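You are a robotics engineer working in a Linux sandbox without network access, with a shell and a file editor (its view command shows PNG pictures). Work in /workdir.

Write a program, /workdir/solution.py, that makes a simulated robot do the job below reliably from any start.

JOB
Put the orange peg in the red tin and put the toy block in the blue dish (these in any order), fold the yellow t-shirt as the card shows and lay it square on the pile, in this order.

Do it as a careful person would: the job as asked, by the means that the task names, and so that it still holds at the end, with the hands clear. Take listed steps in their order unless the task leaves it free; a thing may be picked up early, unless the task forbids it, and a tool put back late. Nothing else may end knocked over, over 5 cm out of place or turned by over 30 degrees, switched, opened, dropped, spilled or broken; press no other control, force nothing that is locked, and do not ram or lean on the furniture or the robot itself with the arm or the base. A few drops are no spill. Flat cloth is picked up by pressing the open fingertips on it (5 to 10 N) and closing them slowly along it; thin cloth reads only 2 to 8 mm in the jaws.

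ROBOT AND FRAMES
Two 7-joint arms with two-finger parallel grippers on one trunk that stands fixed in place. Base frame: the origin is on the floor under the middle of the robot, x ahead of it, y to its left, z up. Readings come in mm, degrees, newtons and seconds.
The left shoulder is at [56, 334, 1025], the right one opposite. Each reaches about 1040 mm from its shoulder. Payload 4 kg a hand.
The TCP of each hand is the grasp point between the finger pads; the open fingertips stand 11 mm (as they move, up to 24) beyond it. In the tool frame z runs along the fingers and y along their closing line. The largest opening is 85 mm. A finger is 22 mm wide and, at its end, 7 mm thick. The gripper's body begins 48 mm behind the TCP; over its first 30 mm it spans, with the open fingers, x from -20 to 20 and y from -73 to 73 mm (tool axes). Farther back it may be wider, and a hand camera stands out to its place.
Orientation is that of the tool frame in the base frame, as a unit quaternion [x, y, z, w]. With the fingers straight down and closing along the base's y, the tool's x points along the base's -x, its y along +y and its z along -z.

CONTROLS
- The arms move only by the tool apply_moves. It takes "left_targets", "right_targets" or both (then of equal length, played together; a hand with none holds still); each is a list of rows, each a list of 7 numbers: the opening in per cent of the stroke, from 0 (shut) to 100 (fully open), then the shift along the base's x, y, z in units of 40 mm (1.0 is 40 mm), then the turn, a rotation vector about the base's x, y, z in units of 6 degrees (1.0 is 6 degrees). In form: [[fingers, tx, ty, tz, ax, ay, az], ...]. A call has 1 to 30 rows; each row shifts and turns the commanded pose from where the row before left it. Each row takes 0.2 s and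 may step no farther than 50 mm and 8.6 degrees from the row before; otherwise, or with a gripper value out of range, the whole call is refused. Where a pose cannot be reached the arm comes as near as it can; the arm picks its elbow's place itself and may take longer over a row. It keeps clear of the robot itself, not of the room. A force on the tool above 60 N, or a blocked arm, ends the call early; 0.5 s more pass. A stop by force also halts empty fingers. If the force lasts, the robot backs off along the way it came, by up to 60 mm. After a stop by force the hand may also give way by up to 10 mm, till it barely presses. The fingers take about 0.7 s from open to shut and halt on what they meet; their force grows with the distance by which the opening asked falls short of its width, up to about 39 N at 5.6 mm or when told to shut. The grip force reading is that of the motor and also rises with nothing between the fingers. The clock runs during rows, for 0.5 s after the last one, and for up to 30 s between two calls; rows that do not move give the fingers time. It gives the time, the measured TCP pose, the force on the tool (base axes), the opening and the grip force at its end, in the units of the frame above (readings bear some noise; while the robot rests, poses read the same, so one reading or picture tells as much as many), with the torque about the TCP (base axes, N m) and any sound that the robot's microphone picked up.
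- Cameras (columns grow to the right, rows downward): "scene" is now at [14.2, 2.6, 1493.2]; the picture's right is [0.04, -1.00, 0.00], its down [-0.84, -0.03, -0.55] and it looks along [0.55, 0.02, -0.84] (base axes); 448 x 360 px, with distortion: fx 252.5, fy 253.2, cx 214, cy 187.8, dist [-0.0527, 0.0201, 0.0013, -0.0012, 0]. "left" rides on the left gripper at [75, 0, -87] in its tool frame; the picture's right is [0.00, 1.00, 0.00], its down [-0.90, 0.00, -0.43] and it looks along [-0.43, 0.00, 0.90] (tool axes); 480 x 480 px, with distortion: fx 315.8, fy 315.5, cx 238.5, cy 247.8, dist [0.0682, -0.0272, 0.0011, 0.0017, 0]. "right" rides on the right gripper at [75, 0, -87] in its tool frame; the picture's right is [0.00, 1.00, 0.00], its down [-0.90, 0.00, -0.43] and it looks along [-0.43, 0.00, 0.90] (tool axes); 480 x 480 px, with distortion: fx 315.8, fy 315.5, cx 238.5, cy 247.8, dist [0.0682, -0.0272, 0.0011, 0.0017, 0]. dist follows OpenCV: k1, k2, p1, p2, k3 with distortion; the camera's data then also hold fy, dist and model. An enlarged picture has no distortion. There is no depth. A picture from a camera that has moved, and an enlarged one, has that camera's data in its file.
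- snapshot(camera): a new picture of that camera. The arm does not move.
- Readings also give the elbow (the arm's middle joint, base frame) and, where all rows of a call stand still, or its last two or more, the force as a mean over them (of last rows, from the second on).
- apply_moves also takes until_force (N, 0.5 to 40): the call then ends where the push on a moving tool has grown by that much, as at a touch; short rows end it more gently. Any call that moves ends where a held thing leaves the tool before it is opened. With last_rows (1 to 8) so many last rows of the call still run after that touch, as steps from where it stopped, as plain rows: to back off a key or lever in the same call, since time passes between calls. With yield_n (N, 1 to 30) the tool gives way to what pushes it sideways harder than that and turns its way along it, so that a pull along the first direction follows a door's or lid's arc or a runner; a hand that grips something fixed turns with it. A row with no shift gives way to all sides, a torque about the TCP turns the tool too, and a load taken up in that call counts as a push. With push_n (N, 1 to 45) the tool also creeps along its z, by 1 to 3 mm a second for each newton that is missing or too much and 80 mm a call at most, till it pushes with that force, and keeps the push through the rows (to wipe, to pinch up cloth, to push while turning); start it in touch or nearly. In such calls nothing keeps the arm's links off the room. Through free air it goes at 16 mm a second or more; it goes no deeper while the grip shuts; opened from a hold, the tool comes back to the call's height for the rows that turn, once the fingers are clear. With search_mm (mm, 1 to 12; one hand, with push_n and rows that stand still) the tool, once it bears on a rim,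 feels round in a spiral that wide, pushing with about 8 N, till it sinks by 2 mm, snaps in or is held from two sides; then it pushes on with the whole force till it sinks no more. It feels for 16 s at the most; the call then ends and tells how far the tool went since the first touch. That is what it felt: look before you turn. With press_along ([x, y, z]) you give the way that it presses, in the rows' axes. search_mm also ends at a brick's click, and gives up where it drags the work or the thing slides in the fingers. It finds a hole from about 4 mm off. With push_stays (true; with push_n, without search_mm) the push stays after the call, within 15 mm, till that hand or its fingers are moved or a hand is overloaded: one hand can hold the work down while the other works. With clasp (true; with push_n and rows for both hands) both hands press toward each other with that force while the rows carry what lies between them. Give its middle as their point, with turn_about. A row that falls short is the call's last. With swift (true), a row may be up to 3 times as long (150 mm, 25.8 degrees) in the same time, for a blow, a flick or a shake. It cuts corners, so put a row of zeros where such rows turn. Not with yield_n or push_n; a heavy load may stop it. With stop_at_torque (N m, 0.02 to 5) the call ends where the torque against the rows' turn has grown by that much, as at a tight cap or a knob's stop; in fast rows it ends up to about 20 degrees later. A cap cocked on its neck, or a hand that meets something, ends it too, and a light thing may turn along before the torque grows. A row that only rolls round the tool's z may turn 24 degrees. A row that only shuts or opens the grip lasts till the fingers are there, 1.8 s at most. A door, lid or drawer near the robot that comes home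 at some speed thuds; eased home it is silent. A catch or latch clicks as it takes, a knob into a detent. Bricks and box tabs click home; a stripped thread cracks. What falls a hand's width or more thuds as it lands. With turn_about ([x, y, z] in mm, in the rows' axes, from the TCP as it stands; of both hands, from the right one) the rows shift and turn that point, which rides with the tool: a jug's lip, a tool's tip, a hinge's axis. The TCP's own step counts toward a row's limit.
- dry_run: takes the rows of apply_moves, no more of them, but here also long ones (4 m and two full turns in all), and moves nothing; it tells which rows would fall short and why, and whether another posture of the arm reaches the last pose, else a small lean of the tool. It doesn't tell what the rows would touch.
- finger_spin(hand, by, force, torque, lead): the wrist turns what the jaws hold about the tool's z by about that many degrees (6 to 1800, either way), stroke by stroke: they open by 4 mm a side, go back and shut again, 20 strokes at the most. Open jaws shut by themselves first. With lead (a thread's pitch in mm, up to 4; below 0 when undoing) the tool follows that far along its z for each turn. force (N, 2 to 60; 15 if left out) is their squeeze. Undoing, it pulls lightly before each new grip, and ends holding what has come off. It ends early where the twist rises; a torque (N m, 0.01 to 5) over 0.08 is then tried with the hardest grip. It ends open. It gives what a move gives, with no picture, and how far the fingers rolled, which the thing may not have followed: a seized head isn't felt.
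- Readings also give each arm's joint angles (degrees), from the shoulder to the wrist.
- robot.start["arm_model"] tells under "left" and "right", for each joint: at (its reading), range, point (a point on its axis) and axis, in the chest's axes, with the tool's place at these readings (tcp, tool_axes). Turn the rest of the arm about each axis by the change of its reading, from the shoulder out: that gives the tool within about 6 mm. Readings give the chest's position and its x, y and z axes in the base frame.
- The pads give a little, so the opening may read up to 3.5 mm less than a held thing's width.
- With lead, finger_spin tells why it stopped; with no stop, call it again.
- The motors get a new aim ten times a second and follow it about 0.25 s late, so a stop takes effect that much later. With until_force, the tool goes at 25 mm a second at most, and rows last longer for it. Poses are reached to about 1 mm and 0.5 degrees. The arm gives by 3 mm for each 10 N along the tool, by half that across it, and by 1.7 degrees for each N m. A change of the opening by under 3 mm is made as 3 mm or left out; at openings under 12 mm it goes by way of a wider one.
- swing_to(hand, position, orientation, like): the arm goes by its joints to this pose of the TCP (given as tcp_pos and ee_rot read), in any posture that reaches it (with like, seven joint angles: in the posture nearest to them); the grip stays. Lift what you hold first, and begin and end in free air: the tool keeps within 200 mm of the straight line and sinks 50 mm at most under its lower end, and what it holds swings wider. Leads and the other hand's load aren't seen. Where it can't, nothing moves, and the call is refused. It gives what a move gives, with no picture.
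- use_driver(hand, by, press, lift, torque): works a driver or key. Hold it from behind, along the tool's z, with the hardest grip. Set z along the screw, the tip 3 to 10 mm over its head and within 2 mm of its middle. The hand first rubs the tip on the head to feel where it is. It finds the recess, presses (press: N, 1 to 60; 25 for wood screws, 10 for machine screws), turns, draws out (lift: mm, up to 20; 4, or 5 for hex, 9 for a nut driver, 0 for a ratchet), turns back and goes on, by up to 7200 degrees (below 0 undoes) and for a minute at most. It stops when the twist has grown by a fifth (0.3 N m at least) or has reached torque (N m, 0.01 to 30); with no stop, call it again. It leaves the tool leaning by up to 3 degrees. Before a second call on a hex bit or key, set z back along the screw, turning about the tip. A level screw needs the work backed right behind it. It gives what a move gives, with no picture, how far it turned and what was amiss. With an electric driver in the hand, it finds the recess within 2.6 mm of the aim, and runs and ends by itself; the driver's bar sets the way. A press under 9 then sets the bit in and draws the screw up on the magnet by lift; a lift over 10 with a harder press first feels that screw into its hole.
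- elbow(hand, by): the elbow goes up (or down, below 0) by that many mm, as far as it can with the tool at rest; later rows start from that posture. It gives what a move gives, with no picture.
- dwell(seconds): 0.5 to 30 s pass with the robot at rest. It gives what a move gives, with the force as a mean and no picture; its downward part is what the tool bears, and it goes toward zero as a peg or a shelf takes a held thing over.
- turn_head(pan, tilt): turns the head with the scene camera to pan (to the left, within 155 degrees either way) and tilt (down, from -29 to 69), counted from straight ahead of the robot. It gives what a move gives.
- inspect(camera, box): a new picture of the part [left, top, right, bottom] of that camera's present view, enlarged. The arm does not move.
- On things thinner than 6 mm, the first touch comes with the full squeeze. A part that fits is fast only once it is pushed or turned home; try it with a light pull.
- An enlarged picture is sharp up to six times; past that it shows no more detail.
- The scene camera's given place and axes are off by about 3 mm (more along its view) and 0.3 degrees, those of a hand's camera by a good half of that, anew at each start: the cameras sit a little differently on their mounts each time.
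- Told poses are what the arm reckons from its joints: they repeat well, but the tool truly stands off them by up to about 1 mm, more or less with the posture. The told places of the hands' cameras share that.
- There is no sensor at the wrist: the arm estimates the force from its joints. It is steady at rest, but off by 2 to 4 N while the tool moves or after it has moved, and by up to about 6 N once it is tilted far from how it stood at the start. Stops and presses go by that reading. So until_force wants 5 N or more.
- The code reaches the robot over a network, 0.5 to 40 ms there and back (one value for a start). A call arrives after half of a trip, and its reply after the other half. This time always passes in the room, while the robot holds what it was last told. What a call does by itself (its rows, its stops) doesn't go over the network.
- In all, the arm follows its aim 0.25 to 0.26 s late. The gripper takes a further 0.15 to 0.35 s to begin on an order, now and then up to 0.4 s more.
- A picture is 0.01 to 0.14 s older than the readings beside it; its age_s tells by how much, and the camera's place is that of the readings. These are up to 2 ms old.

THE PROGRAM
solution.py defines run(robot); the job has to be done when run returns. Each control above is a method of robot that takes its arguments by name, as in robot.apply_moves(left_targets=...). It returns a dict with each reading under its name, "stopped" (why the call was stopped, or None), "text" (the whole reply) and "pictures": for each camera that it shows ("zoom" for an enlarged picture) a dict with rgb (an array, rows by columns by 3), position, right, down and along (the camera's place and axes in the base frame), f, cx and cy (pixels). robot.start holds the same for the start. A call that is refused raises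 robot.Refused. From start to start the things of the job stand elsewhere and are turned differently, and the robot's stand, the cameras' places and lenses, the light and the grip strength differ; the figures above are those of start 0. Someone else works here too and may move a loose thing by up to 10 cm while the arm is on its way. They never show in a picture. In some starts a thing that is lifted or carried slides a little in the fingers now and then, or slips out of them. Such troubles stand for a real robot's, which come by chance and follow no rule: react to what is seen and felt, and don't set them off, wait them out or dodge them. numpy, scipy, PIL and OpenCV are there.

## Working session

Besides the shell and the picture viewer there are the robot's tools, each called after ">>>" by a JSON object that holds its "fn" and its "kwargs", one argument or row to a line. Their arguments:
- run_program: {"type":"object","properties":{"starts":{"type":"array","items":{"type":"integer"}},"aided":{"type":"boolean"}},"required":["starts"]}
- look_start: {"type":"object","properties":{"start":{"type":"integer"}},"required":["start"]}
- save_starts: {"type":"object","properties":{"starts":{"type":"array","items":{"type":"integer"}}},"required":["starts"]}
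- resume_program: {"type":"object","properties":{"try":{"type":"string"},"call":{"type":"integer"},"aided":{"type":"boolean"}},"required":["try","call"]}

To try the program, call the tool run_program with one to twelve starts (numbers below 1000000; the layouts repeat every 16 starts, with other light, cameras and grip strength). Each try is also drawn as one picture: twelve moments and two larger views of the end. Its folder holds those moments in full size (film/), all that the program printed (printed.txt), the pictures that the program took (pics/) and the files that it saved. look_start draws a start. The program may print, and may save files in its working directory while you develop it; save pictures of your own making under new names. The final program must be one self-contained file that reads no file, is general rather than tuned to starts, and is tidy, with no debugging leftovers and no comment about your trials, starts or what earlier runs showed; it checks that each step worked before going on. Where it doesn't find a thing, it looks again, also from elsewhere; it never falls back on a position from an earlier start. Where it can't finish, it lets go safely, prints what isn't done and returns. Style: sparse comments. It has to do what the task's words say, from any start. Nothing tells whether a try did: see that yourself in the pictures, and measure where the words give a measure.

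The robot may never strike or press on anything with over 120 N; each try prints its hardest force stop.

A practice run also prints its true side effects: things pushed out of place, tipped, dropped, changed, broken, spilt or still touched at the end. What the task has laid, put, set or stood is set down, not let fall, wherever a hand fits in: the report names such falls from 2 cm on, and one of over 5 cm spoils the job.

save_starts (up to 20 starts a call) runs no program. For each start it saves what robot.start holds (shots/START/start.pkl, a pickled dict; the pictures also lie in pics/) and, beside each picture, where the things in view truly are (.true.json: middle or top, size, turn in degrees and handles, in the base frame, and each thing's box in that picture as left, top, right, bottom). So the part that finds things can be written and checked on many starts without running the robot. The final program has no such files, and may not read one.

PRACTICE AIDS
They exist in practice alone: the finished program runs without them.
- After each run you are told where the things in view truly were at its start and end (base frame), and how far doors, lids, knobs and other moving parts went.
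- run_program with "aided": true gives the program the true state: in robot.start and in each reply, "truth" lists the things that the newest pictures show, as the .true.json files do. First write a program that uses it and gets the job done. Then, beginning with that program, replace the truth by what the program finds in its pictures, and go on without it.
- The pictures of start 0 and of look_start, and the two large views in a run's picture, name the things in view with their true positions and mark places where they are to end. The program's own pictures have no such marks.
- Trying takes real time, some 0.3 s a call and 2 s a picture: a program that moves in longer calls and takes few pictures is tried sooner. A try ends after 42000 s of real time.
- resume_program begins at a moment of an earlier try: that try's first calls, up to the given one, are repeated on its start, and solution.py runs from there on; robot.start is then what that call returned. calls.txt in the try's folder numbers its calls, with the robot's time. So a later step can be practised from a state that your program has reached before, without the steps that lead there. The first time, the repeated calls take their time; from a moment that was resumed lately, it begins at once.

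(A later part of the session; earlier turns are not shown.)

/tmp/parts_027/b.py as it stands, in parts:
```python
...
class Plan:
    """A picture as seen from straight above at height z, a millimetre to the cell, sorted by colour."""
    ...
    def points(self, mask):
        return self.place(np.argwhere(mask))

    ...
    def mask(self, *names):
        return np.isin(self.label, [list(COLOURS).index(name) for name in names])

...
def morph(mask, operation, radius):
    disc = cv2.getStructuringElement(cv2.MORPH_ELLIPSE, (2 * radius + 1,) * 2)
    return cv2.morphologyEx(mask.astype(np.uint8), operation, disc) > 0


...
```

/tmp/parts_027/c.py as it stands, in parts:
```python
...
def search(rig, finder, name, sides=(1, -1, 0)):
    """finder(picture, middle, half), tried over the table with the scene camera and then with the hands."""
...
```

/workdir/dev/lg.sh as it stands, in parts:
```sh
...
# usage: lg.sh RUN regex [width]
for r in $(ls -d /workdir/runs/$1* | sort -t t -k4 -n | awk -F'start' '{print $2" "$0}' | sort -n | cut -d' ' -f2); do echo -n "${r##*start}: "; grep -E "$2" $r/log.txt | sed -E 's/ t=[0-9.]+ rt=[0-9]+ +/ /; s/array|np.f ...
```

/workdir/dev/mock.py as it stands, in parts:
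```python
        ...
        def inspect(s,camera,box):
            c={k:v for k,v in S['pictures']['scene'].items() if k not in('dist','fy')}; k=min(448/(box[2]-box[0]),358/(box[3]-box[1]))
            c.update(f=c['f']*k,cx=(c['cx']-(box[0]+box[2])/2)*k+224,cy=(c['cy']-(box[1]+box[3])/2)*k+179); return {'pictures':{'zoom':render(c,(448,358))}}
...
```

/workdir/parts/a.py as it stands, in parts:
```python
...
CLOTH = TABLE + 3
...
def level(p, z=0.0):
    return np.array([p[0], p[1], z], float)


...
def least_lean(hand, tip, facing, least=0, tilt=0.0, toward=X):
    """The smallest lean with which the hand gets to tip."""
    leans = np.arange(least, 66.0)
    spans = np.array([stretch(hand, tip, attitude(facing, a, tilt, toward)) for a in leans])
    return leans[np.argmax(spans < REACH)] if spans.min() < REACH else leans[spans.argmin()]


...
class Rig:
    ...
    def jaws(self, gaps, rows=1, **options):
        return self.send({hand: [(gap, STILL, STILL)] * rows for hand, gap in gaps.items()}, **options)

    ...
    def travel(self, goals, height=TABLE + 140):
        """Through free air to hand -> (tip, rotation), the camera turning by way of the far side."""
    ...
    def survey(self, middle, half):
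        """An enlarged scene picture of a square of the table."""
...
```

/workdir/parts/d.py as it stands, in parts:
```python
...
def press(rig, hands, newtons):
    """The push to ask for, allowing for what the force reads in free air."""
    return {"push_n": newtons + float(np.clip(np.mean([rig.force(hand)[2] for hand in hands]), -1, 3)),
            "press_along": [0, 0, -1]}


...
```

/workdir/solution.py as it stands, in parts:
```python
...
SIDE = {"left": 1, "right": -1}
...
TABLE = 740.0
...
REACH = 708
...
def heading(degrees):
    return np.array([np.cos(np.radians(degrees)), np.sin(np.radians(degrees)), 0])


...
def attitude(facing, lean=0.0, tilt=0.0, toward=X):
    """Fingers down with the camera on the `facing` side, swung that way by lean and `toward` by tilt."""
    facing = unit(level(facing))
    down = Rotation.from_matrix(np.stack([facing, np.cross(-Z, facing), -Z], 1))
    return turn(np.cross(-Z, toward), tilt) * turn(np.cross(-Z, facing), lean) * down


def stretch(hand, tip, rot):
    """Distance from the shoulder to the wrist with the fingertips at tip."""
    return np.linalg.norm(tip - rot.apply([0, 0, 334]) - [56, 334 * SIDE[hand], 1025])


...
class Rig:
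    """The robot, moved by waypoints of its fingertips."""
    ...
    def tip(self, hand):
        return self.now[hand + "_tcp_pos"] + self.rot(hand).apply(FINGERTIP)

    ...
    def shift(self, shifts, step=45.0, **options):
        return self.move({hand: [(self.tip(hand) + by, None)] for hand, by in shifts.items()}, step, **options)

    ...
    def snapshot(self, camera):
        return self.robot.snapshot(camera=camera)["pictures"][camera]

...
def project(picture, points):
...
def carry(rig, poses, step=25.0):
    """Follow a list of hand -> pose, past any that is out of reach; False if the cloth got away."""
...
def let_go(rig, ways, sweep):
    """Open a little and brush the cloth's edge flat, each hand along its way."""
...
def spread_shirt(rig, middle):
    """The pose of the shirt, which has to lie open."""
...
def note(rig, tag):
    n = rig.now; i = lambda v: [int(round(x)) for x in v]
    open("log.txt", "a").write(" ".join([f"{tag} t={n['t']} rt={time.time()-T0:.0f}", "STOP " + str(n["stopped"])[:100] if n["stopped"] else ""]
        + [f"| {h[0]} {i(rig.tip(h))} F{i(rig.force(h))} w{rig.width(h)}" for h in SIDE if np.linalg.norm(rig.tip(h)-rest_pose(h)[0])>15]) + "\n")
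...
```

View /tmp/a.png

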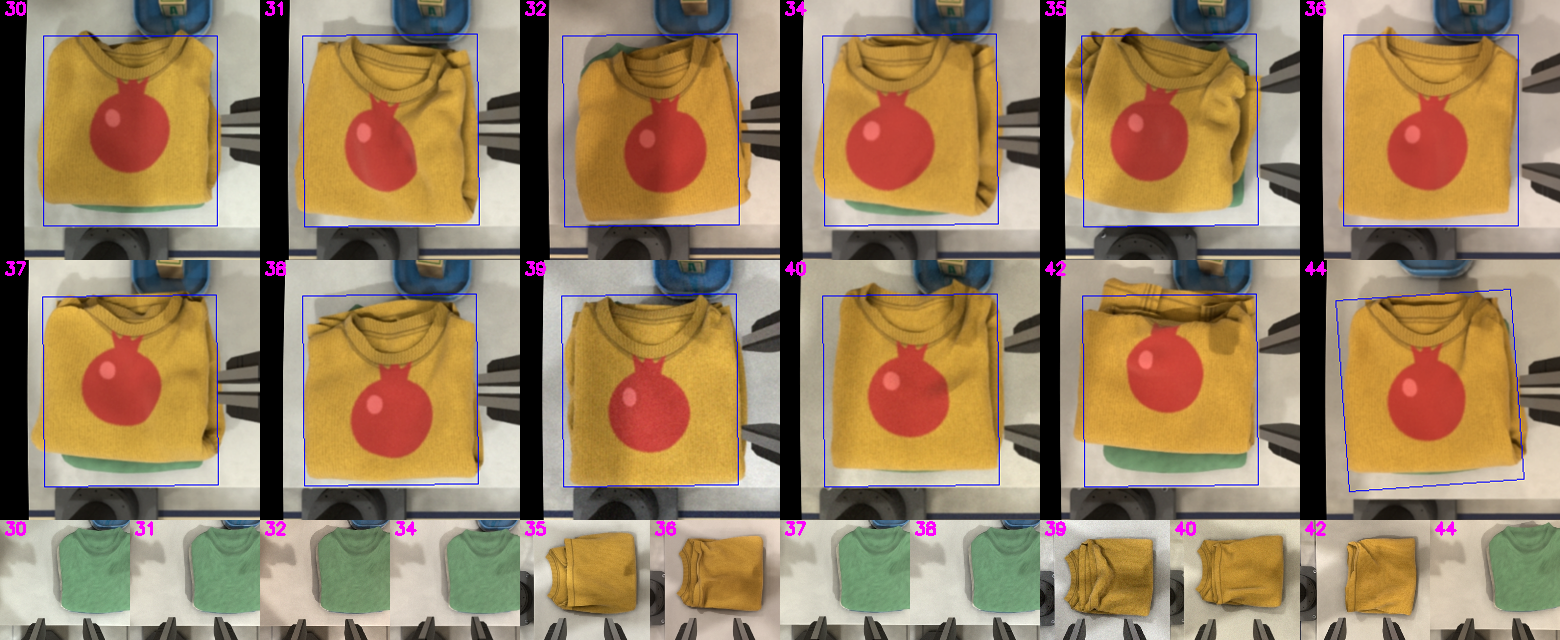

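```bash
cd /workdir && cat dev/grid.py; ls runs/033_start42/pics/*.png | xargs -n1 basename | tr '\n' ' '; echo; for s in 42 37; do grep -vE '^(vessel|picked|q |down)' runs/033_start$s/log.txt | sed -E 's/ rt=[0-9]+//; s/array//g; s/np.float64//g; s/([0-9]\.[0-9]{2})[0-9]+/\1/g; s/ F\[[^]]*\]//g' | cut -c1-170 | tr -s ' '; done
```

```text
import sys,glob,cv2,numpy as np
# usage: grid.py RUN pattern picks cols width [crop l,t,r,b fractions]
run,pat,picks,cols,W=sys.argv[1:6]; cols=int(cols); W=int(W)
crop=[float(v) for v in sys.argv[6].split(',')] if len(sys.argv)>6 else [0,0,1,1]
ims=[]
for r in [r for k in run.split(',') for r in sorted(glob.glob(f'/workdir/runs/{k}'+('' if 'start' in k else '*')),key=lambda r:int(r.split('start')[-1]))]:
    fs=[f for f in sorted(glob.glob(r+f'/pics/*{pat}*.png')) if not f.split('/')[-1].startswith('000')]
    for i in map(int,picks.split(',')):
        im=cv2.imread(fs[i]) if -len(fs)<=i<len(fs) else np.zeros((358,448,3),np.uint8); h,w=im.shape[:2]
        im=im[int(crop[1]*h):int(crop[3]*h),int(crop[0]*w):int(crop[2]*w)]
        im=cv2.convertScaleAbs(im,alpha=min(2,225/max(1,np.percentile(im[...,2],97))))
        im=cv2.resize(im,(W,int(W*im.shape[0]/im.shape[1])),interpolation=cv2.INTER_CUBIC)
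        cv2.putText(im,r.split('start')[-1],(4,14),0,0.55,(255,0,255),2); ims.append(im)
H=max(i.shape[0] for i in ims); ims=[cv2.copyMakeBorder(i,0,H-i.shape[0],0,0,0) for i in ims]
while len(ims)%cols: ims.append(ims[0]*0)
cv2.imwrite('/tmp/a.png',np.vstack([np.hstack(ims[i:i+cols]) for i in range(0,len(ims),cols)]))
000_left.png 000_right.png 000_scene.png 002_scene.png 009_zoom.png 010_zoom.png 011_zoom.png 013_left.png 016_left.png 019_left.png 026_left.png 035_left.png 036_left.png 039_zoom.png 040_zoom.png 041_zoom.png 043_right.png 045_right.png 049_right.png 057_right.png 065_right.png 066_right.png 069_zoom.png 071_right.png 073_right.png 076_zoom.png 077_zoom.png 078_zoom.png 083_left.png 084_right.png 101_zoom.png 102_zoom.png 107_left.png 119_zoom.png 124_left.png 136_zoom.png 137_zoom.png 142_right.png 153_zoom.png 158_right.png 169_zoom.png 172_right.png 183_left.png 184_right.png 192_right.png 194_zoom.png 196_right.png 199_right.png 209_zoom.png 211_zoom.png 220_zoom.png 222_right.png 
variant 0 
shirt Shirt(hem=([428.55, -32.11, 743. ]), axis=([ 1. , -0.02, 0. ]), scale=([0.98, 1.01]), match=(0.97), face_up=np.True_) t=83.0 
edge 388.0 lane -20.99 t=83.0 
offset [10.5, 12.5] t=89.7 | l [768, 101, 787] w42.9 | r [761, -179, 788] w43.3
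shut t=94.7 | l [764, 89, 746] w3.4 | r [758, -172, 745] w2.7
low t=105.5 | l [438, 118, 750] w3.0 | r [439, -159, 750] w2.7
shirt Shirt(hem=([735.19, -18.58, 743. ]), axis=([-1. , -0.04, 0. ]), scale=([0.88, 0.96]), match=(0.88), face_up=np.False_) t=116.3 
side 147 226 t=116.3 
offset [1.5] t=123.1 | l [689, 117, 785] w36.5
shut t=127.6 | l [692, 102, 744] w2.3
side 91 212 t=139.5 
offset [-6.5] t=145.2 | l [504, 172, 783] w30.4
shut t=149.9 | l [497, 153, 743] w2.3
side 90 91 t=163.9 
side 146 228 t=163.9 
offset [2.5] t=170.4 | r [698, -157, 784] w35.7
shut t=174.8 | r [699, -142, 743] w2.3
side 84 219 t=187.0 
offset [-3.5] t=192.8 | r [503, -236, 784] w30.4
shut t=197.4 | r [496, -218, 742] w4.2
side 86 85 t=211.3 
strip Box(middle=([565.77, -21.96, 746. ]), axis=([1. , 0.03, 0. ]), length=359.00, width=178.33) t=214.8 | r [559, -115, 917] w39.5
shut t=227.4 | l [723, 39, 750] w5.7 | r [722, -73, 750] w3.0
over -20 t=236.2 | l [506, 35, 768] w2.7 | r [511, -79, 767] w3.0
bundle Box(middle=([558.94, -19.45, 748. ]), axis=([ 1. , -0.04, 0. ]), length=173.22, width=185.25) t=246.6 | r [519, -110, 918] w39.9
pile Box(middle=([ 527.82, -431.1 , 797.97]), axis=([1. , 0.01, 0. ]), length=199.0, width=181.0) t=254.5 | r [423, -494, 938] w39.9
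shut t=266.5 | l [530, 16, 754] w11.0 | r [522, -55, 754] w9.9
behind 0 t=269.1 | l [543, 18, 805] w10.3 | r [540, -58, 806] w9.1
hang t=275.2 | l [445, -393, 946] w9.9 | r [445, -472, 947] w8.7
laid t=277.9 | l [556, -393, 824] w10.3 | r [557, -473, 820] w9.1
look t=294.8 
end 32 t=298.2 | r [528, -520, 918] w40.3
TROUBLE folding the t-shirt on to the pile: the t-shirt lies on the pile, but its size or an edge is 32 mm off t=298.2 | r [528, -520, 918] w40.3
variant 0 
shirt Shirt(hem=([424.4 , 65.27, 743. ]), axis=([ 1. , -0.08, 0. ]), scale=([0.99, 1.01]), match=(0.97), face_up=np.True_) t=84.3 
edge 394.0 lane 16.75 t=84.3 
offset [5.5, 5.5] t=91.1 | l [772, 178, 787] w43.6 | r [750, -102, 788] w42.9
shut t=95.6 | l [761, 170, 745] w3.3 | r [742, -93, 745] w2.9
low t=105.8 | l [445, 156, 750] w3.3 | r [445, -123, 750] w2.4
shirt Shirt(hem=([760.45, 35.17, 743. ]), axis=([-1. , -0.03, 0. ]), scale=([0.94, 0.97]), match=(0.95), face_up=np.False_) t=116.6 
side 143 223 t=116.6 
offset [3.5] t=123.4 | l [715, 169, 784] w36.1
shut t=128.0 | l [717, 155, 743] w3.5
side 78 217 t=140.6 
offset [-6.5] t=146.9 | l [516, 234, 784] w29.7
shut t=151.4 | l [509, 215, 742] w2.4
side 77 81 t=165.4 
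side 145 223 t=165.4 
offset [-0.5] t=173.2 | r [727, -102, 785] w36.3
shut t=177.7 | r [728, -84, 744] w2.9
side 84 211 t=191.0 
offset [-4.5] t=198.1 | r [528, -167, 784] w29.7
shut t=202.6 | r [522, -151, 744] w2.9
side 84 96 t=217.6 
strip Box(middle=([578.75, 29.35, 746. ]), axis=([1. , 0.02, 0. ]), length=379.93, width=183.28) t=221.8 | r [572, -62, 918] w39.6
shut t=233.9 | l [743, 96, 749] w2.4 | r [748, -16, 750] w0.0
MISS t=234.6 | l [742, 95, 755] w2.4 | r [745, -17, 752] w0.0
shut t=241.6 | l [742, 95, 755] w2.4 | r [744, -16, 750] w2.0
over -12 t=249.3 | l [507, 91, 768] w2.4 | r [512, -23, 768] w2.0
bundle Box(middle=([548. , 35.5, 748. ]), axis=([1., 0., 0.]), length=200.0, width=199.0) t=260.1 | r [524, -74, 918] w40.0
pile Box(middle=([ 529.66, -333.12, 802.76]), axis=([1. , 0.01, 0. ]), length=197.58, width=180.29) t=268.7 | r [430, -400, 938] w40.0
shut t=280.9 | l [503, 62, 751] w7.7 | r [502, -10, 751] w6.8
behind 0 t=283.6 | l [521, 64, 821] w7.3 | r [520, -11, 821] w5.3
hang t=290.2 | l [433, -303, 980] w7.3 | r [433, -383, 980] w5.3
laid t=293.7 | l [573, -301, 824] w7.3 | r [575, -381, 824] w5.3
look t=305.4 
before [-20. 6. 2. 12.] t=308.7 | r [530, -423, 917] w40.0
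stroke t=318.0 | l [576, -286, 829] w4.4 | r [578, -379, 820] w4.4
look t=325.2 
end 23 t=328.5 | r [530, -424, 917] w4.4
```

```bash
cd /workdir && cat > dev/pk.py <<'E'
import sys,glob,cv2,numpy as np
# usage: pk.py cols size RUNDIR:n,n,n ...
cols,S=int(sys.argv[1]),int(sys.argv[2]); ims=[]
for a in sys.argv[3:]:
    r,ns=a.split(':')
    for n in ns.split(','):
        f=glob.glob(f'/workdir/runs/{r}/pics/{int(n):03d}_*.png')[0]; im=cv2.imread(f)
        im=cv2.convertScaleAbs(im,alpha=min(2,225/max(1,np.percentile(im[...,2],97))))
        k=S/max(im.shape[:2]); im=cv2.resize(im,None,fx=k,fy=k,interpolation=cv2.INTER_AREA)
        im=cv2.copyMakeBorder(im,0,S-im.shape[0],0,S-im.shape[1],0); cv2.putText(im,r.split('start')[-1]+':'+n,(4,14),0,0.5,(255,0,255),2); ims.append(im)
while len(ims)%cols: ims.append(ims[0]*0)
cv2.imwrite('/tmp/a.png',np.vstack([np.hstack(ims[i:i+cols]) for i in range(0,len(ims),cols)]))
E
python3 dev/pk.py 4 340 033_start42:101,169,172,183,184,192,209,211
for f in runs/0{26,27,33}*/log.txt; do python3 - $f <<'E'
import re,sys
L=open(sys.argv[1]).read()
e=float(re.search(r'^edge ([0-9.]+)',L,re.M)[1]); s=re.findall(r'^shirt Shirt\(hem=array\(\[ *([0-9.]+).*scale=array\(\[([0-9.]+).*match=np.float64\(([0-9.]{4})',L,re.M)
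o=re.search(r'^offset (\[.*?\])',L,re.M)[1]
print(sys.argv[1].split('start')[1][:-8], 'e',int(e),'off',o,'hem-e',int(float(s[-1][0])-e),s[-1][1],s[-1][2],'low',int(re.search(r'^low.*?l \[(\d+)',L,re.M)[1])-int(e),'strip',re.search(r'^strip.*length=(\d+)',L,re.M)[1],'over',*re.findall(r'^over (\S+)',L,re.M),'b',*re.findall(r'^bundle.*length=(\d+)',L,re.M))
E
done
```

```text
13 e 401 off [-6.5, -3.5] hem-e 374 0.96 0.96 low 52 strip 399 over 3 b 209
14 e 402 off [-6.5, -5.5] hem-e 375 0.97 0.96 low 51 strip 396 over 0 b 207
15 e 391 off [7.5, 7.5] hem-e 357 0.97 0.96 low 52 strip 390 over 8 b 215
17 e 392 off [-0.5, 10.5] hem-e 362 0.97 0.96 low 51 strip 387 over 2 b 210
3 e 442 off [10.5, 10.5] hem-e 357 0.97 0.96 low 51 strip 386 over -3 b 202
33 e 392 off [-1.5, 9.5] hem-e 362 0.96 0.96 low 51 strip 401 over 6 b 213
49 e 399 off [-5.5, -1.5] hem-e 368 0.97 0.96 low 50 strip 400 over 3 b 208
6 e 399 off [-5.5, -1.5] hem-e 368 0.97 0.96 low 51 strip 392 over 0 b 205
65 e 402 off [2.5, 1.5] hem-e 368 0.95 0.96 low 51 strip 394 over -5 b 203
7 e 394 off [4.5, 3.5] hem-e 362 0.96 0.96 low 50 strip 400 over 4 b 207
81 e 395 off [1.5, 5.5] hem-e 362 0.95 0.95 low 51 strip 399 over 4 b 208
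97 e 391 off [4.5, 9.5] hem-e 354 0.97 0.96 low 51 strip 394 over 3 b 214
18 e 398 off [-2.5, 2.5] hem-e 368 0.97 0.96 low 50 strip 401 over 10 b 218
19 e 445 off [-2.5, 3.5] hem-e 365 0.96 0.95 low 51 strip 398 over 2 b 210
20 e 398 off [-5.5, -2.5] hem-e 372 0.96 0.95 low 51 strip 405 over 8 b 215
21 e 394 off [0.5, 5.5] hem-e 362 0.97 0.96 low 51 strip 398 over 4 b 214
22 e 391 off [3.5, 7.5] hem-e 361 0.97 0.96 low 51 strip 388 over 6 b 212
23 e 391 off [5.5, 7.5] hem-e 363 0.96 0.96 low 51 strip 401 over 10 b 216
24 e 399 off [-5.5, -3.5] hem-e 368 0.96 0.96 low 51 strip 396 over -7 b 201
25 e 394 off [3.5, 2.5] hem-e 357 0.96 0.97 low 51 strip 392 over -8 b 206
26 e 396 off [-2.5, -0.5] hem-e 363 0.98 0.96 low 51 strip 396 over 0 b 211
27 e 395 off [2.5, 1.5] hem-e 365 0.95 0.96 low 51 strip 395 over -8 b 206
28 e 399 off [-5.5, -2.5] hem-e 367 0.97 0.96 low 52 strip 401 over -2 b 208
29 e 397 off [-0.5, 0.5] hem-e 367 0.98 0.96 low 51 strip 390 over 4 b 215
30 e 396 off [5.5, 3.5] hem-e 370 0.95 0.96 low 51 strip 398 over -0 b 210
31 e 399 off [-2.5, 4.5] hem-e 370 0.95 0.96 low 52 strip 401 over 0 b 211
32 e 395 off [1.5, 6.5] hem-e 368 0.96 0.96 low 51 strip 411 over 4 b 215
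34 e 396 off [1.5, 1.5] hem-e 362 0.95 0.96 low 50 strip 398 over -2 b 203
35 e 445 off [3.5, 9.5] hem-e 363 0.97 0.96 low 50 strip 399 over 5 b 219
36 e 393 off [5.5, 8.5] hem-e 358 0.96 0.96 low 51 strip 391 over 2 b 208
37 e 394 off [5.5, 5.5] hem-e 366 0.94 0.95 low 51 strip 379 over -12 b 200
38 e 392 off [1.5, 6.5] hem-e 362 0.95 0.96 low 51 strip 390 over -1 b 210
39 e 390 off [10.5, 12.5] hem-e 355 0.95 0.96 low 51 strip 394 over 9 b 217
40 e 396 off [1.5, 2.5] hem-e 368 0.95 0.96 low 51 strip 402 over 6 b 213
42 e 388 off [10.5, 12.5] hem-e 347 0.88 0.88 low 50 strip 359 over -20 b 173
44 e 391 off [7.5, 7.5] hem-e 354 0.95 0.95 low 50 strip 396 over -7 b 204
```

View /tmp/a.png

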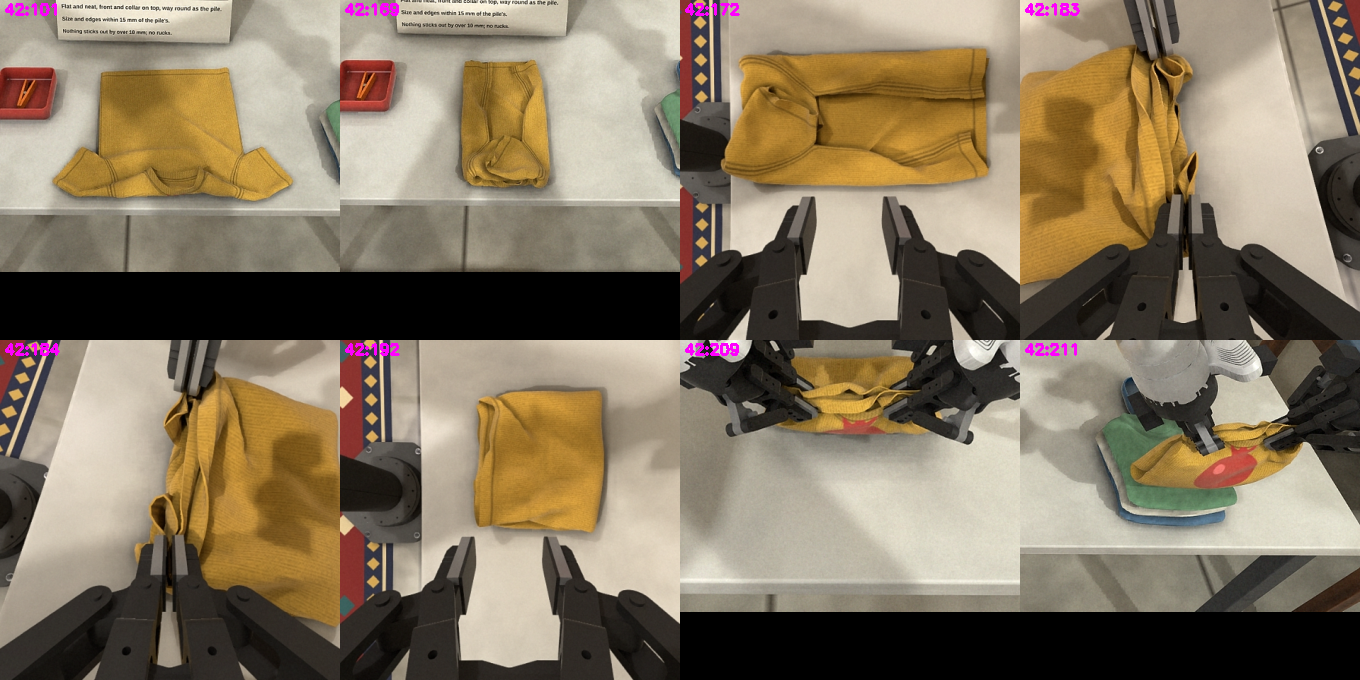

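```bash
cd /workdir && grep -n -B4 -A8 dwell runs/033_start42/calls.txt | cut -c1-110; grep -n dwell runs/033_start39/calls.txt | cut -c1-80; ls runs/033_start42/film
```

```text
72-72 92.3 s apply_moves
73-73 94.7 s apply_moves
74-74 95.5 s apply_moves
75-75 99.0 s apply_moves
76:76 101.0 s dwell
77-77 105.5 s apply_moves
78-78 106.7 s apply_moves
79-79 108.5 s apply_moves
80-80 112.0 s apply_moves
81-81 113.0 s apply_moves
82-82 116.3 s apply_moves
83-83 116.3 s inspect
84-84 116.6 s inspect
76:76 104.4 s dwell
00_0s.png
01_15s.png
02_39s.png
03_57s.png
04_77s.png
05_101s.png
06_121s.png
07_151s.png
08_178s.png
09_215s.png
10_269s.png
11_302s.png
```

```bash
cd /workdir && cat > dev/lay.sh <<'S'
#!/bin/bash
cd /workdir; cat parts/{a,b,c,d,e,dev}.py > solution.py
cat >> solution.py
cat >> solution.py <<'P'

def run(robot):
    rig = Rig(robot); rig.gap = {h: 0 for h in SIDE}
    rig.scene = rig.snapshot("scene")
    sp = [rig.tip(h) - rig.rot(h).apply([10, 0, 0]) for h in SIDE]
    far, lane, z = np.mean(sp, 0); half = (sp[0][1] - sp[1][1]) / 2 - 5; drop = z - TABLE - 30; near = far - drop - 55
    note(rig, f"far {far:.0f} drop {drop:.0f} half {half:.0f} near {near:.0f}")
    def both(x, height, lean=26, tilt=0, wider=5):
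        while True:
            rots = {hand: attitude(-side * Y, lean, tilt) for hand, side in SIDE.items()}
            poses = {hand: ([x, lane + SIDE[hand] * (half + wider), TABLE + height] + rot.apply([10, 0, 0]), rot)
                     for hand, rot in rots.items()}
            if tilt > 60 or max(stretch(hand, *poses[hand]) for hand in SIDE) < REACH:
                return poses
            tilt += 1
    def show(tag):
        note(rig, tag); m = (rig.tip("left") + rig.tip("right")) / 2
        px = project(rig.scene, m + np.array([[110, 190, 0], [-110, -190, 0]]))
        robot.inspect(camera="scene", box=[int(v) for v in np.r_[np.maximum(px.min(0), 0), px.max(0)]])
    lay(rig, both, far, near, drop, show)
    spread_shirt(rig, np.array([near + 140, lane, TABLE]))
P
S
chmod +x dev/lay.sh; dev/lay.sh <<'E'
def lay(rig, both, far, near, drop, show):
    show("hang")
    for seg in ([both(far - 10, drop), both(far - 70, drop - 25), both(far - 130, drop - 60)], [both(far - 205, drop - 130, 20)], [both(near + 65, 66, 14, wider=9)],
                    [both(near + 15, 18, 8, 4.5, 9)], [both(near, 8, 8, 18, 9)]):
        carry(rig, seg, 49); show("seg")
    let_go(rig, {hand: heading(180 - side * 40) for hand, side in SIDE.items()}, 40); show("let")
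    rig.shift({hand: 60 * X + 60 * Z for hand in SIDE})
E
```

```text
(no output)
```

>>> {"fn": "resume_program", "kwargs": {
  "try": "033_start42",
  "call": 76
}}

```text
start 42: the program ran to its end; ended at 120 s after 19 calls; force stops 0; side effects: none; picture: runs/034_start42/film.png
truly, at the start (base frame, mm): orange peg middle [478.0, 402.0, 748.0], turned 177.0 degrees; red tin top [655.0, 285.0, 744.0], turned -90.0 degrees; toy block middle [766.0, -326.0, 756.0], turned 104.0 degrees; blue dish top [695.0, -470.0, 744.0], turned -90.0 degrees; yellow t-shirt middle [639.0, -38.0, 742.0], its own corners (two of the hem, then the upper outer ends) [[437.0, 116.0, 742.0], [431.0, -185.0, 742.0], [735.0, -270.0, 743.0], [744.0, 190.0, 743.0]], the middle of its top edge [819.0, -42.0, 742.0], 100% lying open; folded green t-shirt middle [530.0, -430.0, 791.0], turned -90.0 degrees; folded cream t-shirt middle [532.0, -425.0, 770.0], turned -89.0 degrees; red tin middle [655.0, 285.0, 760.0], turned -90.0 degrees; folded blue t-shirt middle [527.0, -431.0, 750.0], turned -91.0 degrees; blue dish middle [695.0, -470.0, 750.0], turned -90.0 degrees; folding card middle [934.0, 31.0, 873.0], turned -91.0 degrees
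truly, at the end (base frame, mm): orange peg middle [658.0, 286.0, 752.0], turned 172.0 degrees; red tin top [655.0, 285.0, 744.0], turned -90.0 degrees; toy block middle [696.0, -471.0, 760.0], turned -12.0 degrees; blue dish top [695.0, -470.0, 744.0], turned -90.0 degrees; yellow t-shirt middle [544.0, -29.0, 745.0], its own corners (two of the hem, then the upper outer ends) [[734.0, 128.0, 742.0], [744.0, -166.0, 742.0], [442.0, -252.0, 747.0], [445.0, 186.0, 754.0]], the middle of its top edge [468.0, -39.0, 749.0], 89% lying open; folded green t-shirt middle [530.0, -430.0, 791.0], turned -90.0 degrees; folded cream t-shirt middle [532.0, -425.0, 770.0], turned -89.0 degrees; folded blue t-shirt middle [527.0, -431.0, 750.0], turned -91.0 degrees; blue dish middle [695.0, -470.0, 750.0], turned -90.0 degrees; red tin middle [655.0, 285.0, 760.0], turned -90.0 degrees
```

```bash
cd /workdir && sed -E 's/ rt=[0-9]+//; s/array//g; s/np.float64//g; s/([0-9]\.[0-9]{2})[0-9]+/\1/g' runs/034*/log.txt | cut -c1-150; python3 dev/grid.py 034 zoom 0,1,2,3,4,5,6,7 4 380
```

```text
far 812 drop 317 half 139 near 440 t=101.0  | l [811, 114, 1091] F[0, -2, -1] w3.4 | r [810, -157, 1091] F[1, 1, 1] w2.7
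hang t=101.0  | l [811, 114, 1091] F[0, -2, -1] w3.4 | r [810, -157, 1091] F[1, 1, 1] w2.7
seg t=102.8  | l [682, 115, 1002] F[-1, -1, 0] w3.0 | r [683, -157, 1001] F[0, 3, 0] w2.7
seg t=104.0  | l [608, 115, 930] F[0, -1, 2] w3.0 | r [606, -157, 931] F[-1, 3, -1] w2.7
seg t=105.5  | l [505, 116, 809] F[0, -3, 0] w3.0 | r [506, -159, 808] F[0, 3, 1] w2.7
seg t=106.5  | l [456, 116, 760] F[0, -4, 1] w3.0 | r [456, -160, 760] F[-1, 3, 0] w2.7
seg t=108.0  | l [440, 118, 749] F[0, -4, 1] w3.0 | r [440, -159, 749] F[0, 2, 1] w2.7
let t=115.1  | l [403, 149, 830] F[-1, -1, 0] w40.3 | r [404, -191, 829] F[0, 1, 2] w39.5
shirt Shirt(hem=([736.52, -20.16, 743.  ]), axis=([-1.  , -0.04,  0.  ]), scale=([0.88, 0.96]), match=(0.88), face_up=np.False_) t=119.6 
```

View /tmp/a.png

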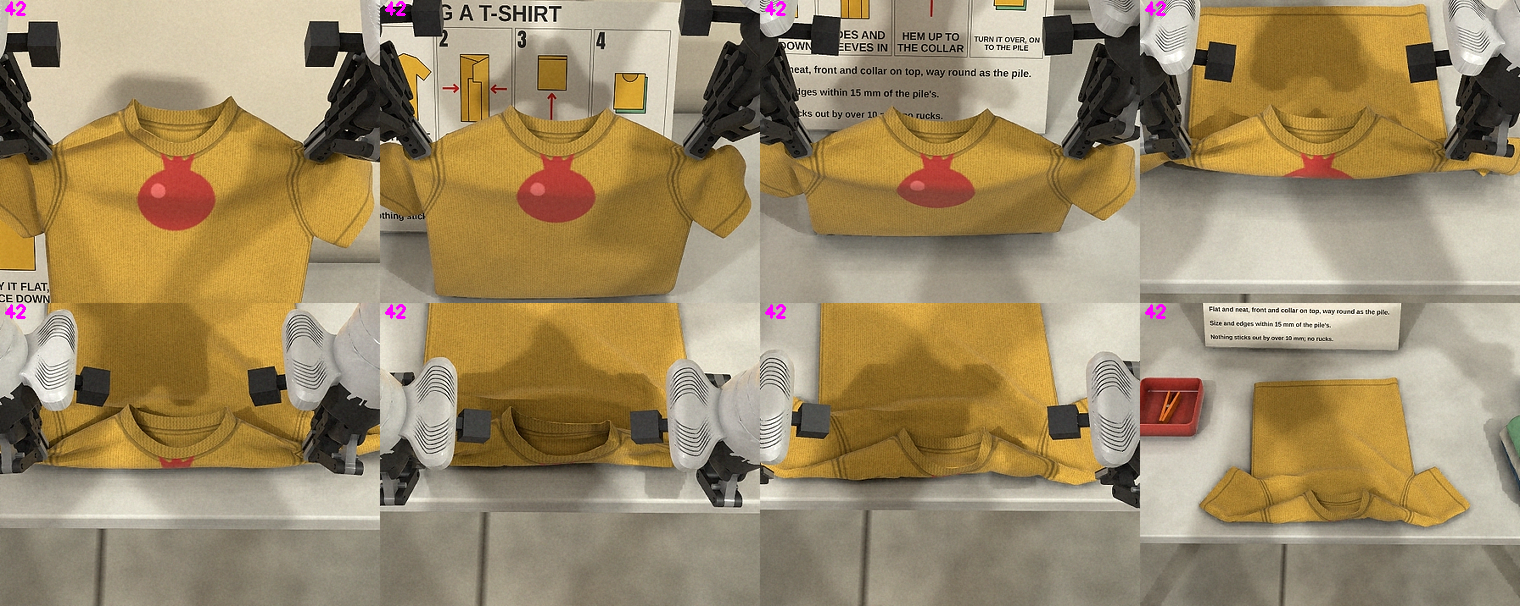

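```bash
cd /workdir && dev/lay.sh <<'E'
def reach_of(rig):
    middle = (rig.tip("left") + rig.tip("right")) / 2
    plan = Plan(rig.survey(middle, 130), middle, 130)
    own = middle - plan.points(morph(plan.mask("shirt"), cv2.MORPH_OPEN, 2))
    r = own[np.abs(own[:, 1]) < 45, 0].max(initial=-99)
    note(rig, f"collar {r:.0f}")
    return r
def lay(rig, both, far, near, drop, show):
    carry(rig, [both(far - 10, drop), both(far - 70, drop - 25), both(far - 130, drop - 60), both(far - 205, drop - 130, 20), both(near + 65, 66, 14, wider=9),
                    both(near + 15, 18, 8, 4.5, 9), both(near, 8, 8, 18, 9)], 49)
    reach_of(rig)
    carry(rig, [both(near + 45, 14, 4, 40, 9)]); show("tilted")
    carry(rig, [both(near, 8, 8, 18, 9)]); reach_of(rig)
    let_go(rig, {hand: heading(180 - side * 40) for hand, side in SIDE.items()}, 40)
    rig.shift({hand: 60 * X + 60 * Z for hand in SIDE})
E
cat > dev/sl.sh <<'S'
#!/bin/bash
cat /workdir/runs/$1*/log.txt | sed -E 's/ rt=[0-9]+//; s/array//g; s/np.float64//g; s/([0-9]\.[0-9]{2})[0-9]+/\1/g; s/ F\[[^]]*\]//g' | tr -s ' ' | cut -c1-${2:-150}
S
chmod +x dev/sl.sh
```

```text
(no output)
```

>>> {"fn": "resume_program", "kwargs": {
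  "try": "033_start42",
  "call": 76
}}

```text
start 42: the program ran to its end; ended at 120 s after 13 calls; force stops 0; side effects: none; picture: runs/035_start42/film.png
truly, at the start (base frame, mm): orange peg middle [478.0, 402.0, 748.0], turned 177.0 degrees; red tin top [655.0, 285.0, 744.0], turned -90.0 degrees; toy block middle [766.0, -326.0, 756.0], turned 104.0 degrees; blue dish top [695.0, -470.0, 744.0], turned -90.0 degrees; yellow t-shirt middle [639.0, -38.0, 742.0], its own corners (two of the hem, then the upper outer ends) [[437.0, 116.0, 742.0], [431.0, -185.0, 742.0], [735.0, -270.0, 743.0], [744.0, 190.0, 743.0]], the middle of its top edge [819.0, -42.0, 742.0], 100% lying open; folded green t-shirt middle [530.0, -430.0, 791.0], turned -90.0 degrees; folded cream t-shirt middle [532.0, -425.0, 770.0], turned -89.0 degrees; red tin middle [655.0, 285.0, 760.0], turned -90.0 degrees; folded blue t-shirt middle [527.0, -431.0, 750.0], turned -91.0 degrees; blue dish middle [695.0, -470.0, 750.0], turned -90.0 degrees; folding card middle [934.0, 31.0, 873.0], turned -91.0 degrees
truly, at the end (base frame, mm): orange peg middle [658.0, 286.0, 752.0], turned 172.0 degrees; red tin top [655.0, 285.0, 744.0], turned -90.0 degrees; toy block middle [696.0, -471.0, 760.0], turned -12.0 degrees; blue dish top [695.0, -470.0, 744.0], turned -90.0 degrees; yellow t-shirt middle [540.0, -26.0, 745.0], its own corners (two of the hem, then the upper outer ends) [[724.0, 135.0, 742.0], [740.0, -159.0, 742.0], [443.0, -250.0, 748.0], [436.0, 186.0, 753.0]], the middle of its top edge [481.0, -34.0, 746.0], 87% lying open; folded green t-shirt middle [530.0, -430.0, 791.0], turned -90.0 degrees; folded cream t-shirt middle [532.0, -425.0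, 770.0], turned -89.0 degrees; folded blue t-shirt middle [527.0, -431.0, 750.0], turned -91.0 degrees; blue dish middle [695.0, -470.0, 750.0], turned -90.0 degrees; red tin middle [655.0, 285.0, 760.0], turned -90.0 degrees
```

```bash
cd /workdir && dev/sl.sh 035 250; python3 dev/grid.py 035 zoom 0,1,2,3 4 380
```

```text
far 812 drop 317 half 139 near 440 t=101.0 | l [811, 114, 1091] w3.4 | r [810, -157, 1091] w2.7
collar 13 t=105.3 | l [439, 117, 750] w3.0 | r [441, -160, 750] w2.7
tilted t=106.7 | l [486, 117, 755] w3.0 | r [484, -160, 754] w2.7
collar 15 t=108.2 | l [441, 117, 750] w3.0 | r [441, -159, 750] w2.7
shirt Shirt(hem=([730.84, -11.74, 743. ]), axis=([-1. , -0.06, 0. ]), scale=([0.87, 0.96]), match=(0.87), face_up=np.False_) t=119.5 
```

View /tmp/a.png

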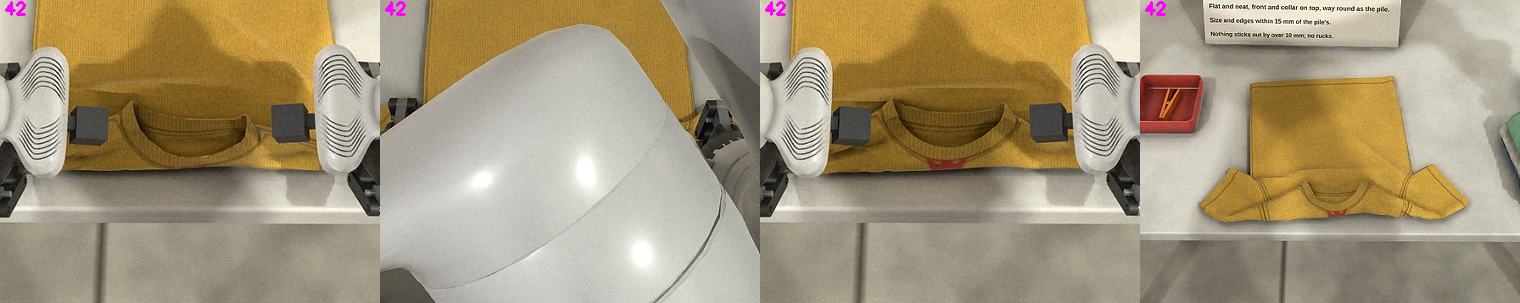

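```bash
cd /workdir && python3 - <<'E'
import glob,re,cv2,numpy as np
ims=[]
for r in sorted(glob.glob('runs/033*')):
    t=float(re.search(r'([0-9.]+) s dwell',open(r+'/calls.txt').read())[1])
    for f in glob.glob(r+'/film/*'):
        tf=int(re.search(r'_(\d+)s',f.split('/')[-1])[1])
        if -3<tf-t<8:
            im=cv2.imread(f); print(r,tf-t,im.shape); h,w=im.shape[:2]; im=cv2.resize(im,(400,400*h//w)); cv2.putText(im,r[-2:]+' %.1f'%(tf-t),(4,34),0,0.55,(255,0,255),2); ims.append(im)
while len(ims)%4: ims.append(ims[0]*0)
cv2.imwrite('/tmp/a.png',np.vstack([np.hstack(ims[i:i+4]) for i in range(0,len(ims),4)]))
E
cp /tmp/a.png /tmp/b.png; python3 dev/grid.py 033 zoom 10 6 260 0.05,0.15,0.95,0.85
```

```text
runs/033_start30 -1.5999999999999943 (400, 640, 3)
runs/033_start31 -2.200000000000003 (400, 640, 3)
runs/033_start32 -2.4000000000000057 (400, 640, 3)
runs/033_start34 -1.5999999999999943 (400, 640, 3)
runs/033_start35 -2.0999999999999943 (400, 640, 3)
runs/033_start36 -2.5 (400, 640, 3)
runs/033_start37 -2.0 (400, 640, 3)
runs/033_start38 -1.7000000000000028 (400, 640, 3)
runs/033_start42 0.0 (400, 640, 3)
```

View /tmp/b.png

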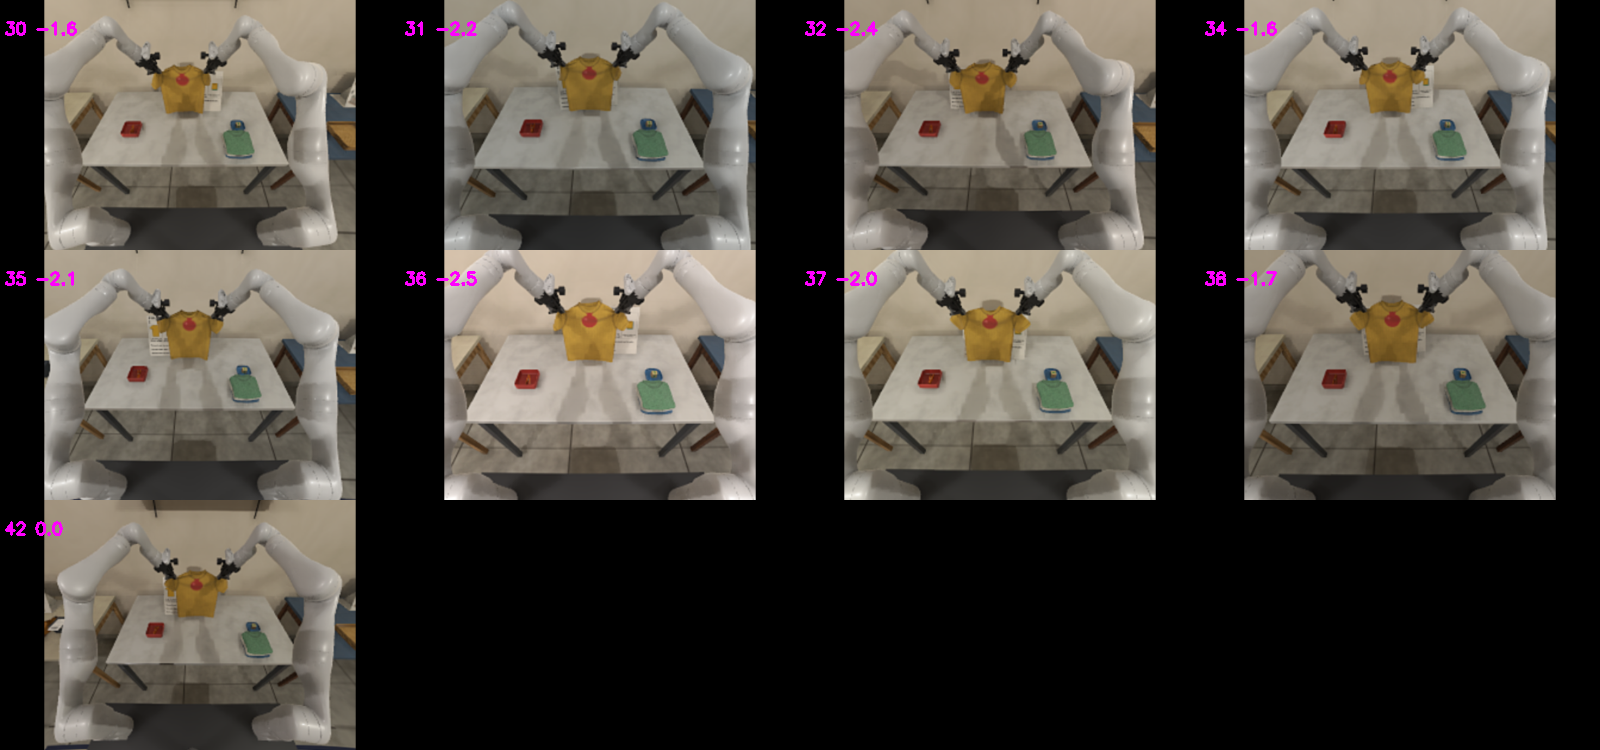

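View /tmp/a.png

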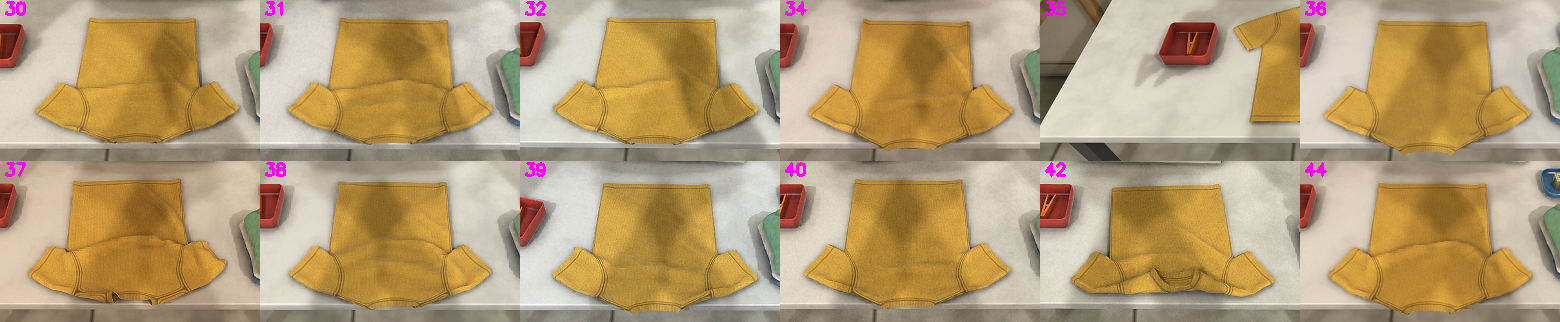

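```bash
cd /workdir && cat > dev/layA.py <<'E'
def lay(rig, both, far, near, drop, show):
    carry(rig, [both(far - 10, drop), both(far - 70, drop - 25), both(far - 130, drop - 60), both(far - 205, drop - 130, 20), both(near + 65, 66, 14, wider=9),
                    both(near + 15, 18, 8, 4.5, 9), both(near, 8, 8, 18, 9)], 49)
    let_go(rig, {hand: heading(180 - side * 40) for hand, side in SIDE.items()}, 40)
    rig.shift({hand: 60 * X + 60 * Z for hand in SIDE})
    shirt = spread_shirt(rig, np.array([near + 140, 0, TABLE]))
    brush_collar(rig, shirt)
E
cat dev/layA.py - <<'E' | dev/lay.sh
def brush_collar(rig, shirt):
    """Hold the hem down and stroke along the back, which turns out a collar that has fallen on to it."""
    hold, start = (level(shirt.hem + along * shirt.axis, CLOTH) for along in (35, 215))
    rots = {"left": attitude(heading(-60), least_lean("left", hold, heading(-60), 35)), "right": attitude(-shirt.axis)}
    rig.jaws({"left": 30, "right": 66})
    rig.travel({"left": (hold + Z * 40, rots["left"]), "right": (start + Z * 40, rots["right"])})
    rig.shift({hand: Z * -33 for hand in SIDE}, 16)
    rig.jaws({"left": 30}, 6, push_stays=True, **press(rig, ["left"], 10))
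    rig.jaws({"right": 66}, 8, **press(rig, ["right"], 4))
    note(rig, "touch")
    rig.shift({"right": Z * 3})
    for _ in range(4):
        rig.shift({"right": shirt.axis * 48}, 15)
        note(rig, "brush"); rig.snapshot("right")
    rig.shift({"right": Z * 60})
    rig.shift({hand: Z * 60 for hand in SIDE})
E
```

```text
(no output)
```

>>> {"fn": "resume_program", "kwargs": {
  "try": "033_start42",
  "call": 76
}}

```text
start 42: the program crashed; ended at 147 s after 30 calls; force stops 0; side effects: kt tee on the floor; picture: runs/036_start42/film.png
truly, at the start (base frame, mm): orange peg middle [478.0, 402.0, 748.0], turned 177.0 degrees; red tin top [655.0, 285.0, 744.0], turned -90.0 degrees; toy block middle [766.0, -326.0, 756.0], turned 104.0 degrees; blue dish top [695.0, -470.0, 744.0], turned -90.0 degrees; yellow t-shirt middle [639.0, -38.0, 742.0], its own corners (two of the hem, then the upper outer ends) [[437.0, 116.0, 742.0], [431.0, -185.0, 742.0], [735.0, -270.0, 743.0], [744.0, 190.0, 743.0]], the middle of its top edge [819.0, -42.0, 742.0], 100% lying open; folded green t-shirt middle [530.0, -430.0, 791.0], turned -90.0 degrees; folded cream t-shirt middle [532.0, -425.0, 770.0], turned -89.0 degrees; red tin middle [655.0, 285.0, 760.0], turned -90.0 degrees; folded blue t-shirt middle [527.0, -431.0, 750.0], turned -91.0 degrees; blue dish middle [695.0, -470.0, 750.0], turned -90.0 degrees; folding card middle [934.0, 31.0, 873.0], turned -91.0 degrees
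truly, at the end (base frame, mm): orange peg middle [658.0, 286.0, 752.0], turned 172.0 degrees; red tin top [655.0, 285.0, 744.0], turned -90.0 degrees; toy block middle [696.0, -471.0, 760.0], turned -12.0 degrees; blue dish top [695.0, -470.0, 744.0], turned -90.0 degrees; yellow t-shirt middle [403.0, -16.0, 11.0], its own corners (two of the hem, then the upper outer ends) [[244.0, 39.0, 9.0], [284.0, -151.0, 11.0], [424.0, -134.0, 1.0], [513.0, 119.0, 1.0]], the middle of its top edge [474.0, 25.0, 2.0], 49% lying open; folded green t-shirt middle [530.0, -430.0, 791.0], turned -90.0 degrees; folded cream t-shirt middle [532.0, -425.0, 770.0], turned -89.0 degrees; folded blue t-shirt middle [527.0, -431.0, 750.0], turned -91.0 degrees; red tin middle [655.0, 285.0, 760.0], turned -90.0 degrees; folding card middle [934.0, 31.0, 873.0], turned -91.0 degrees
Traceback (most recent call last):
  File "solution.py", line 1202, in run
    spread_shirt(rig, np.array([near + 140, lane, TABLE]))
    ~~~~~~~~~~~~^^^^^^^^^^^^^^^^^^^^^^^^^^^^^^^^^^^^^^^^^^
  File "solution.py", line 801, in spread_shirt
    middle = outline_from_above(rig, middle, CLOTH)[0].middle
             ~~~~~~~~~~~~~~~~~~^^^^^^^^^^^^^^^^^^^^
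  File "solution.py", line 791, in outline_from_above
    raise Trouble("the t-shirt was lost from sight")
<run_path>.Trouble: the t-shirt was lost from sight
```

```bash
cd /workdir && sed -i 's/; s\/ F\\\[\[^\]\]\*\\\]\/\/g//' dev/sl.sh; dev/sl.sh 036 250; python3 dev/grid.py 036 '_[rz]' 0,1,2,3,4 5 310
```

```text
far 812 drop 317 half 139 near 440 t=101.0 | l [811, 114, 1091] F[0, -2, -1] w3.4 | r [810, -157, 1091] F[1, 1, 1] w2.7
shirt Shirt(hem=([734.95, -19.56, 743. ]), axis=([-1. , -0.04, 0. ]), scale=([0.89, 0.97]), match=(0.89), face_up=np.False_) t=116.1 
touch t=127.2 | l [701, -22, 748] F[-3, 0, 9] w30.8 | r [521, -28, 736] F[0, 1, 3] w66.1
brush t=129.3 | l [701, -22, 748] F[-3, 0, 9] w30.8 | r [473, -30, 738] F[0, 3, -1] w65.7
brush t=131.6 | l [698, -24, 748] F[-7, -2, 11] w25.1 | r [427, -31, 739] F[5, 1, 2] w65.7
brush t=133.5 | l [693, -26, 747] F[-11, -2, 10] w33.1 | r [384, -31, 740] F[12, 2, -1] w65.7
!! q[[45, 38, -3, 115, 4, 26, -49]] t=135.0 STOP stopped in row 4 (left hand): the held thing left the tool; the commanded pose is now the measured o | l [701, -21, 746] F[-1, 0, 6] w30.0 | r [329, -35, 738] F[1, 2, 0] w65.7
brush t=135.0 STOP stopped in row 4 (left hand): the held thing left the tool; the commanded pose is now the measured o | l [701, -21, 746] F[-1, 0, 6] w30.0 | r [329, -35, 738] F[1, 2, 0] w65.7
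shirt None t=141.4 
```

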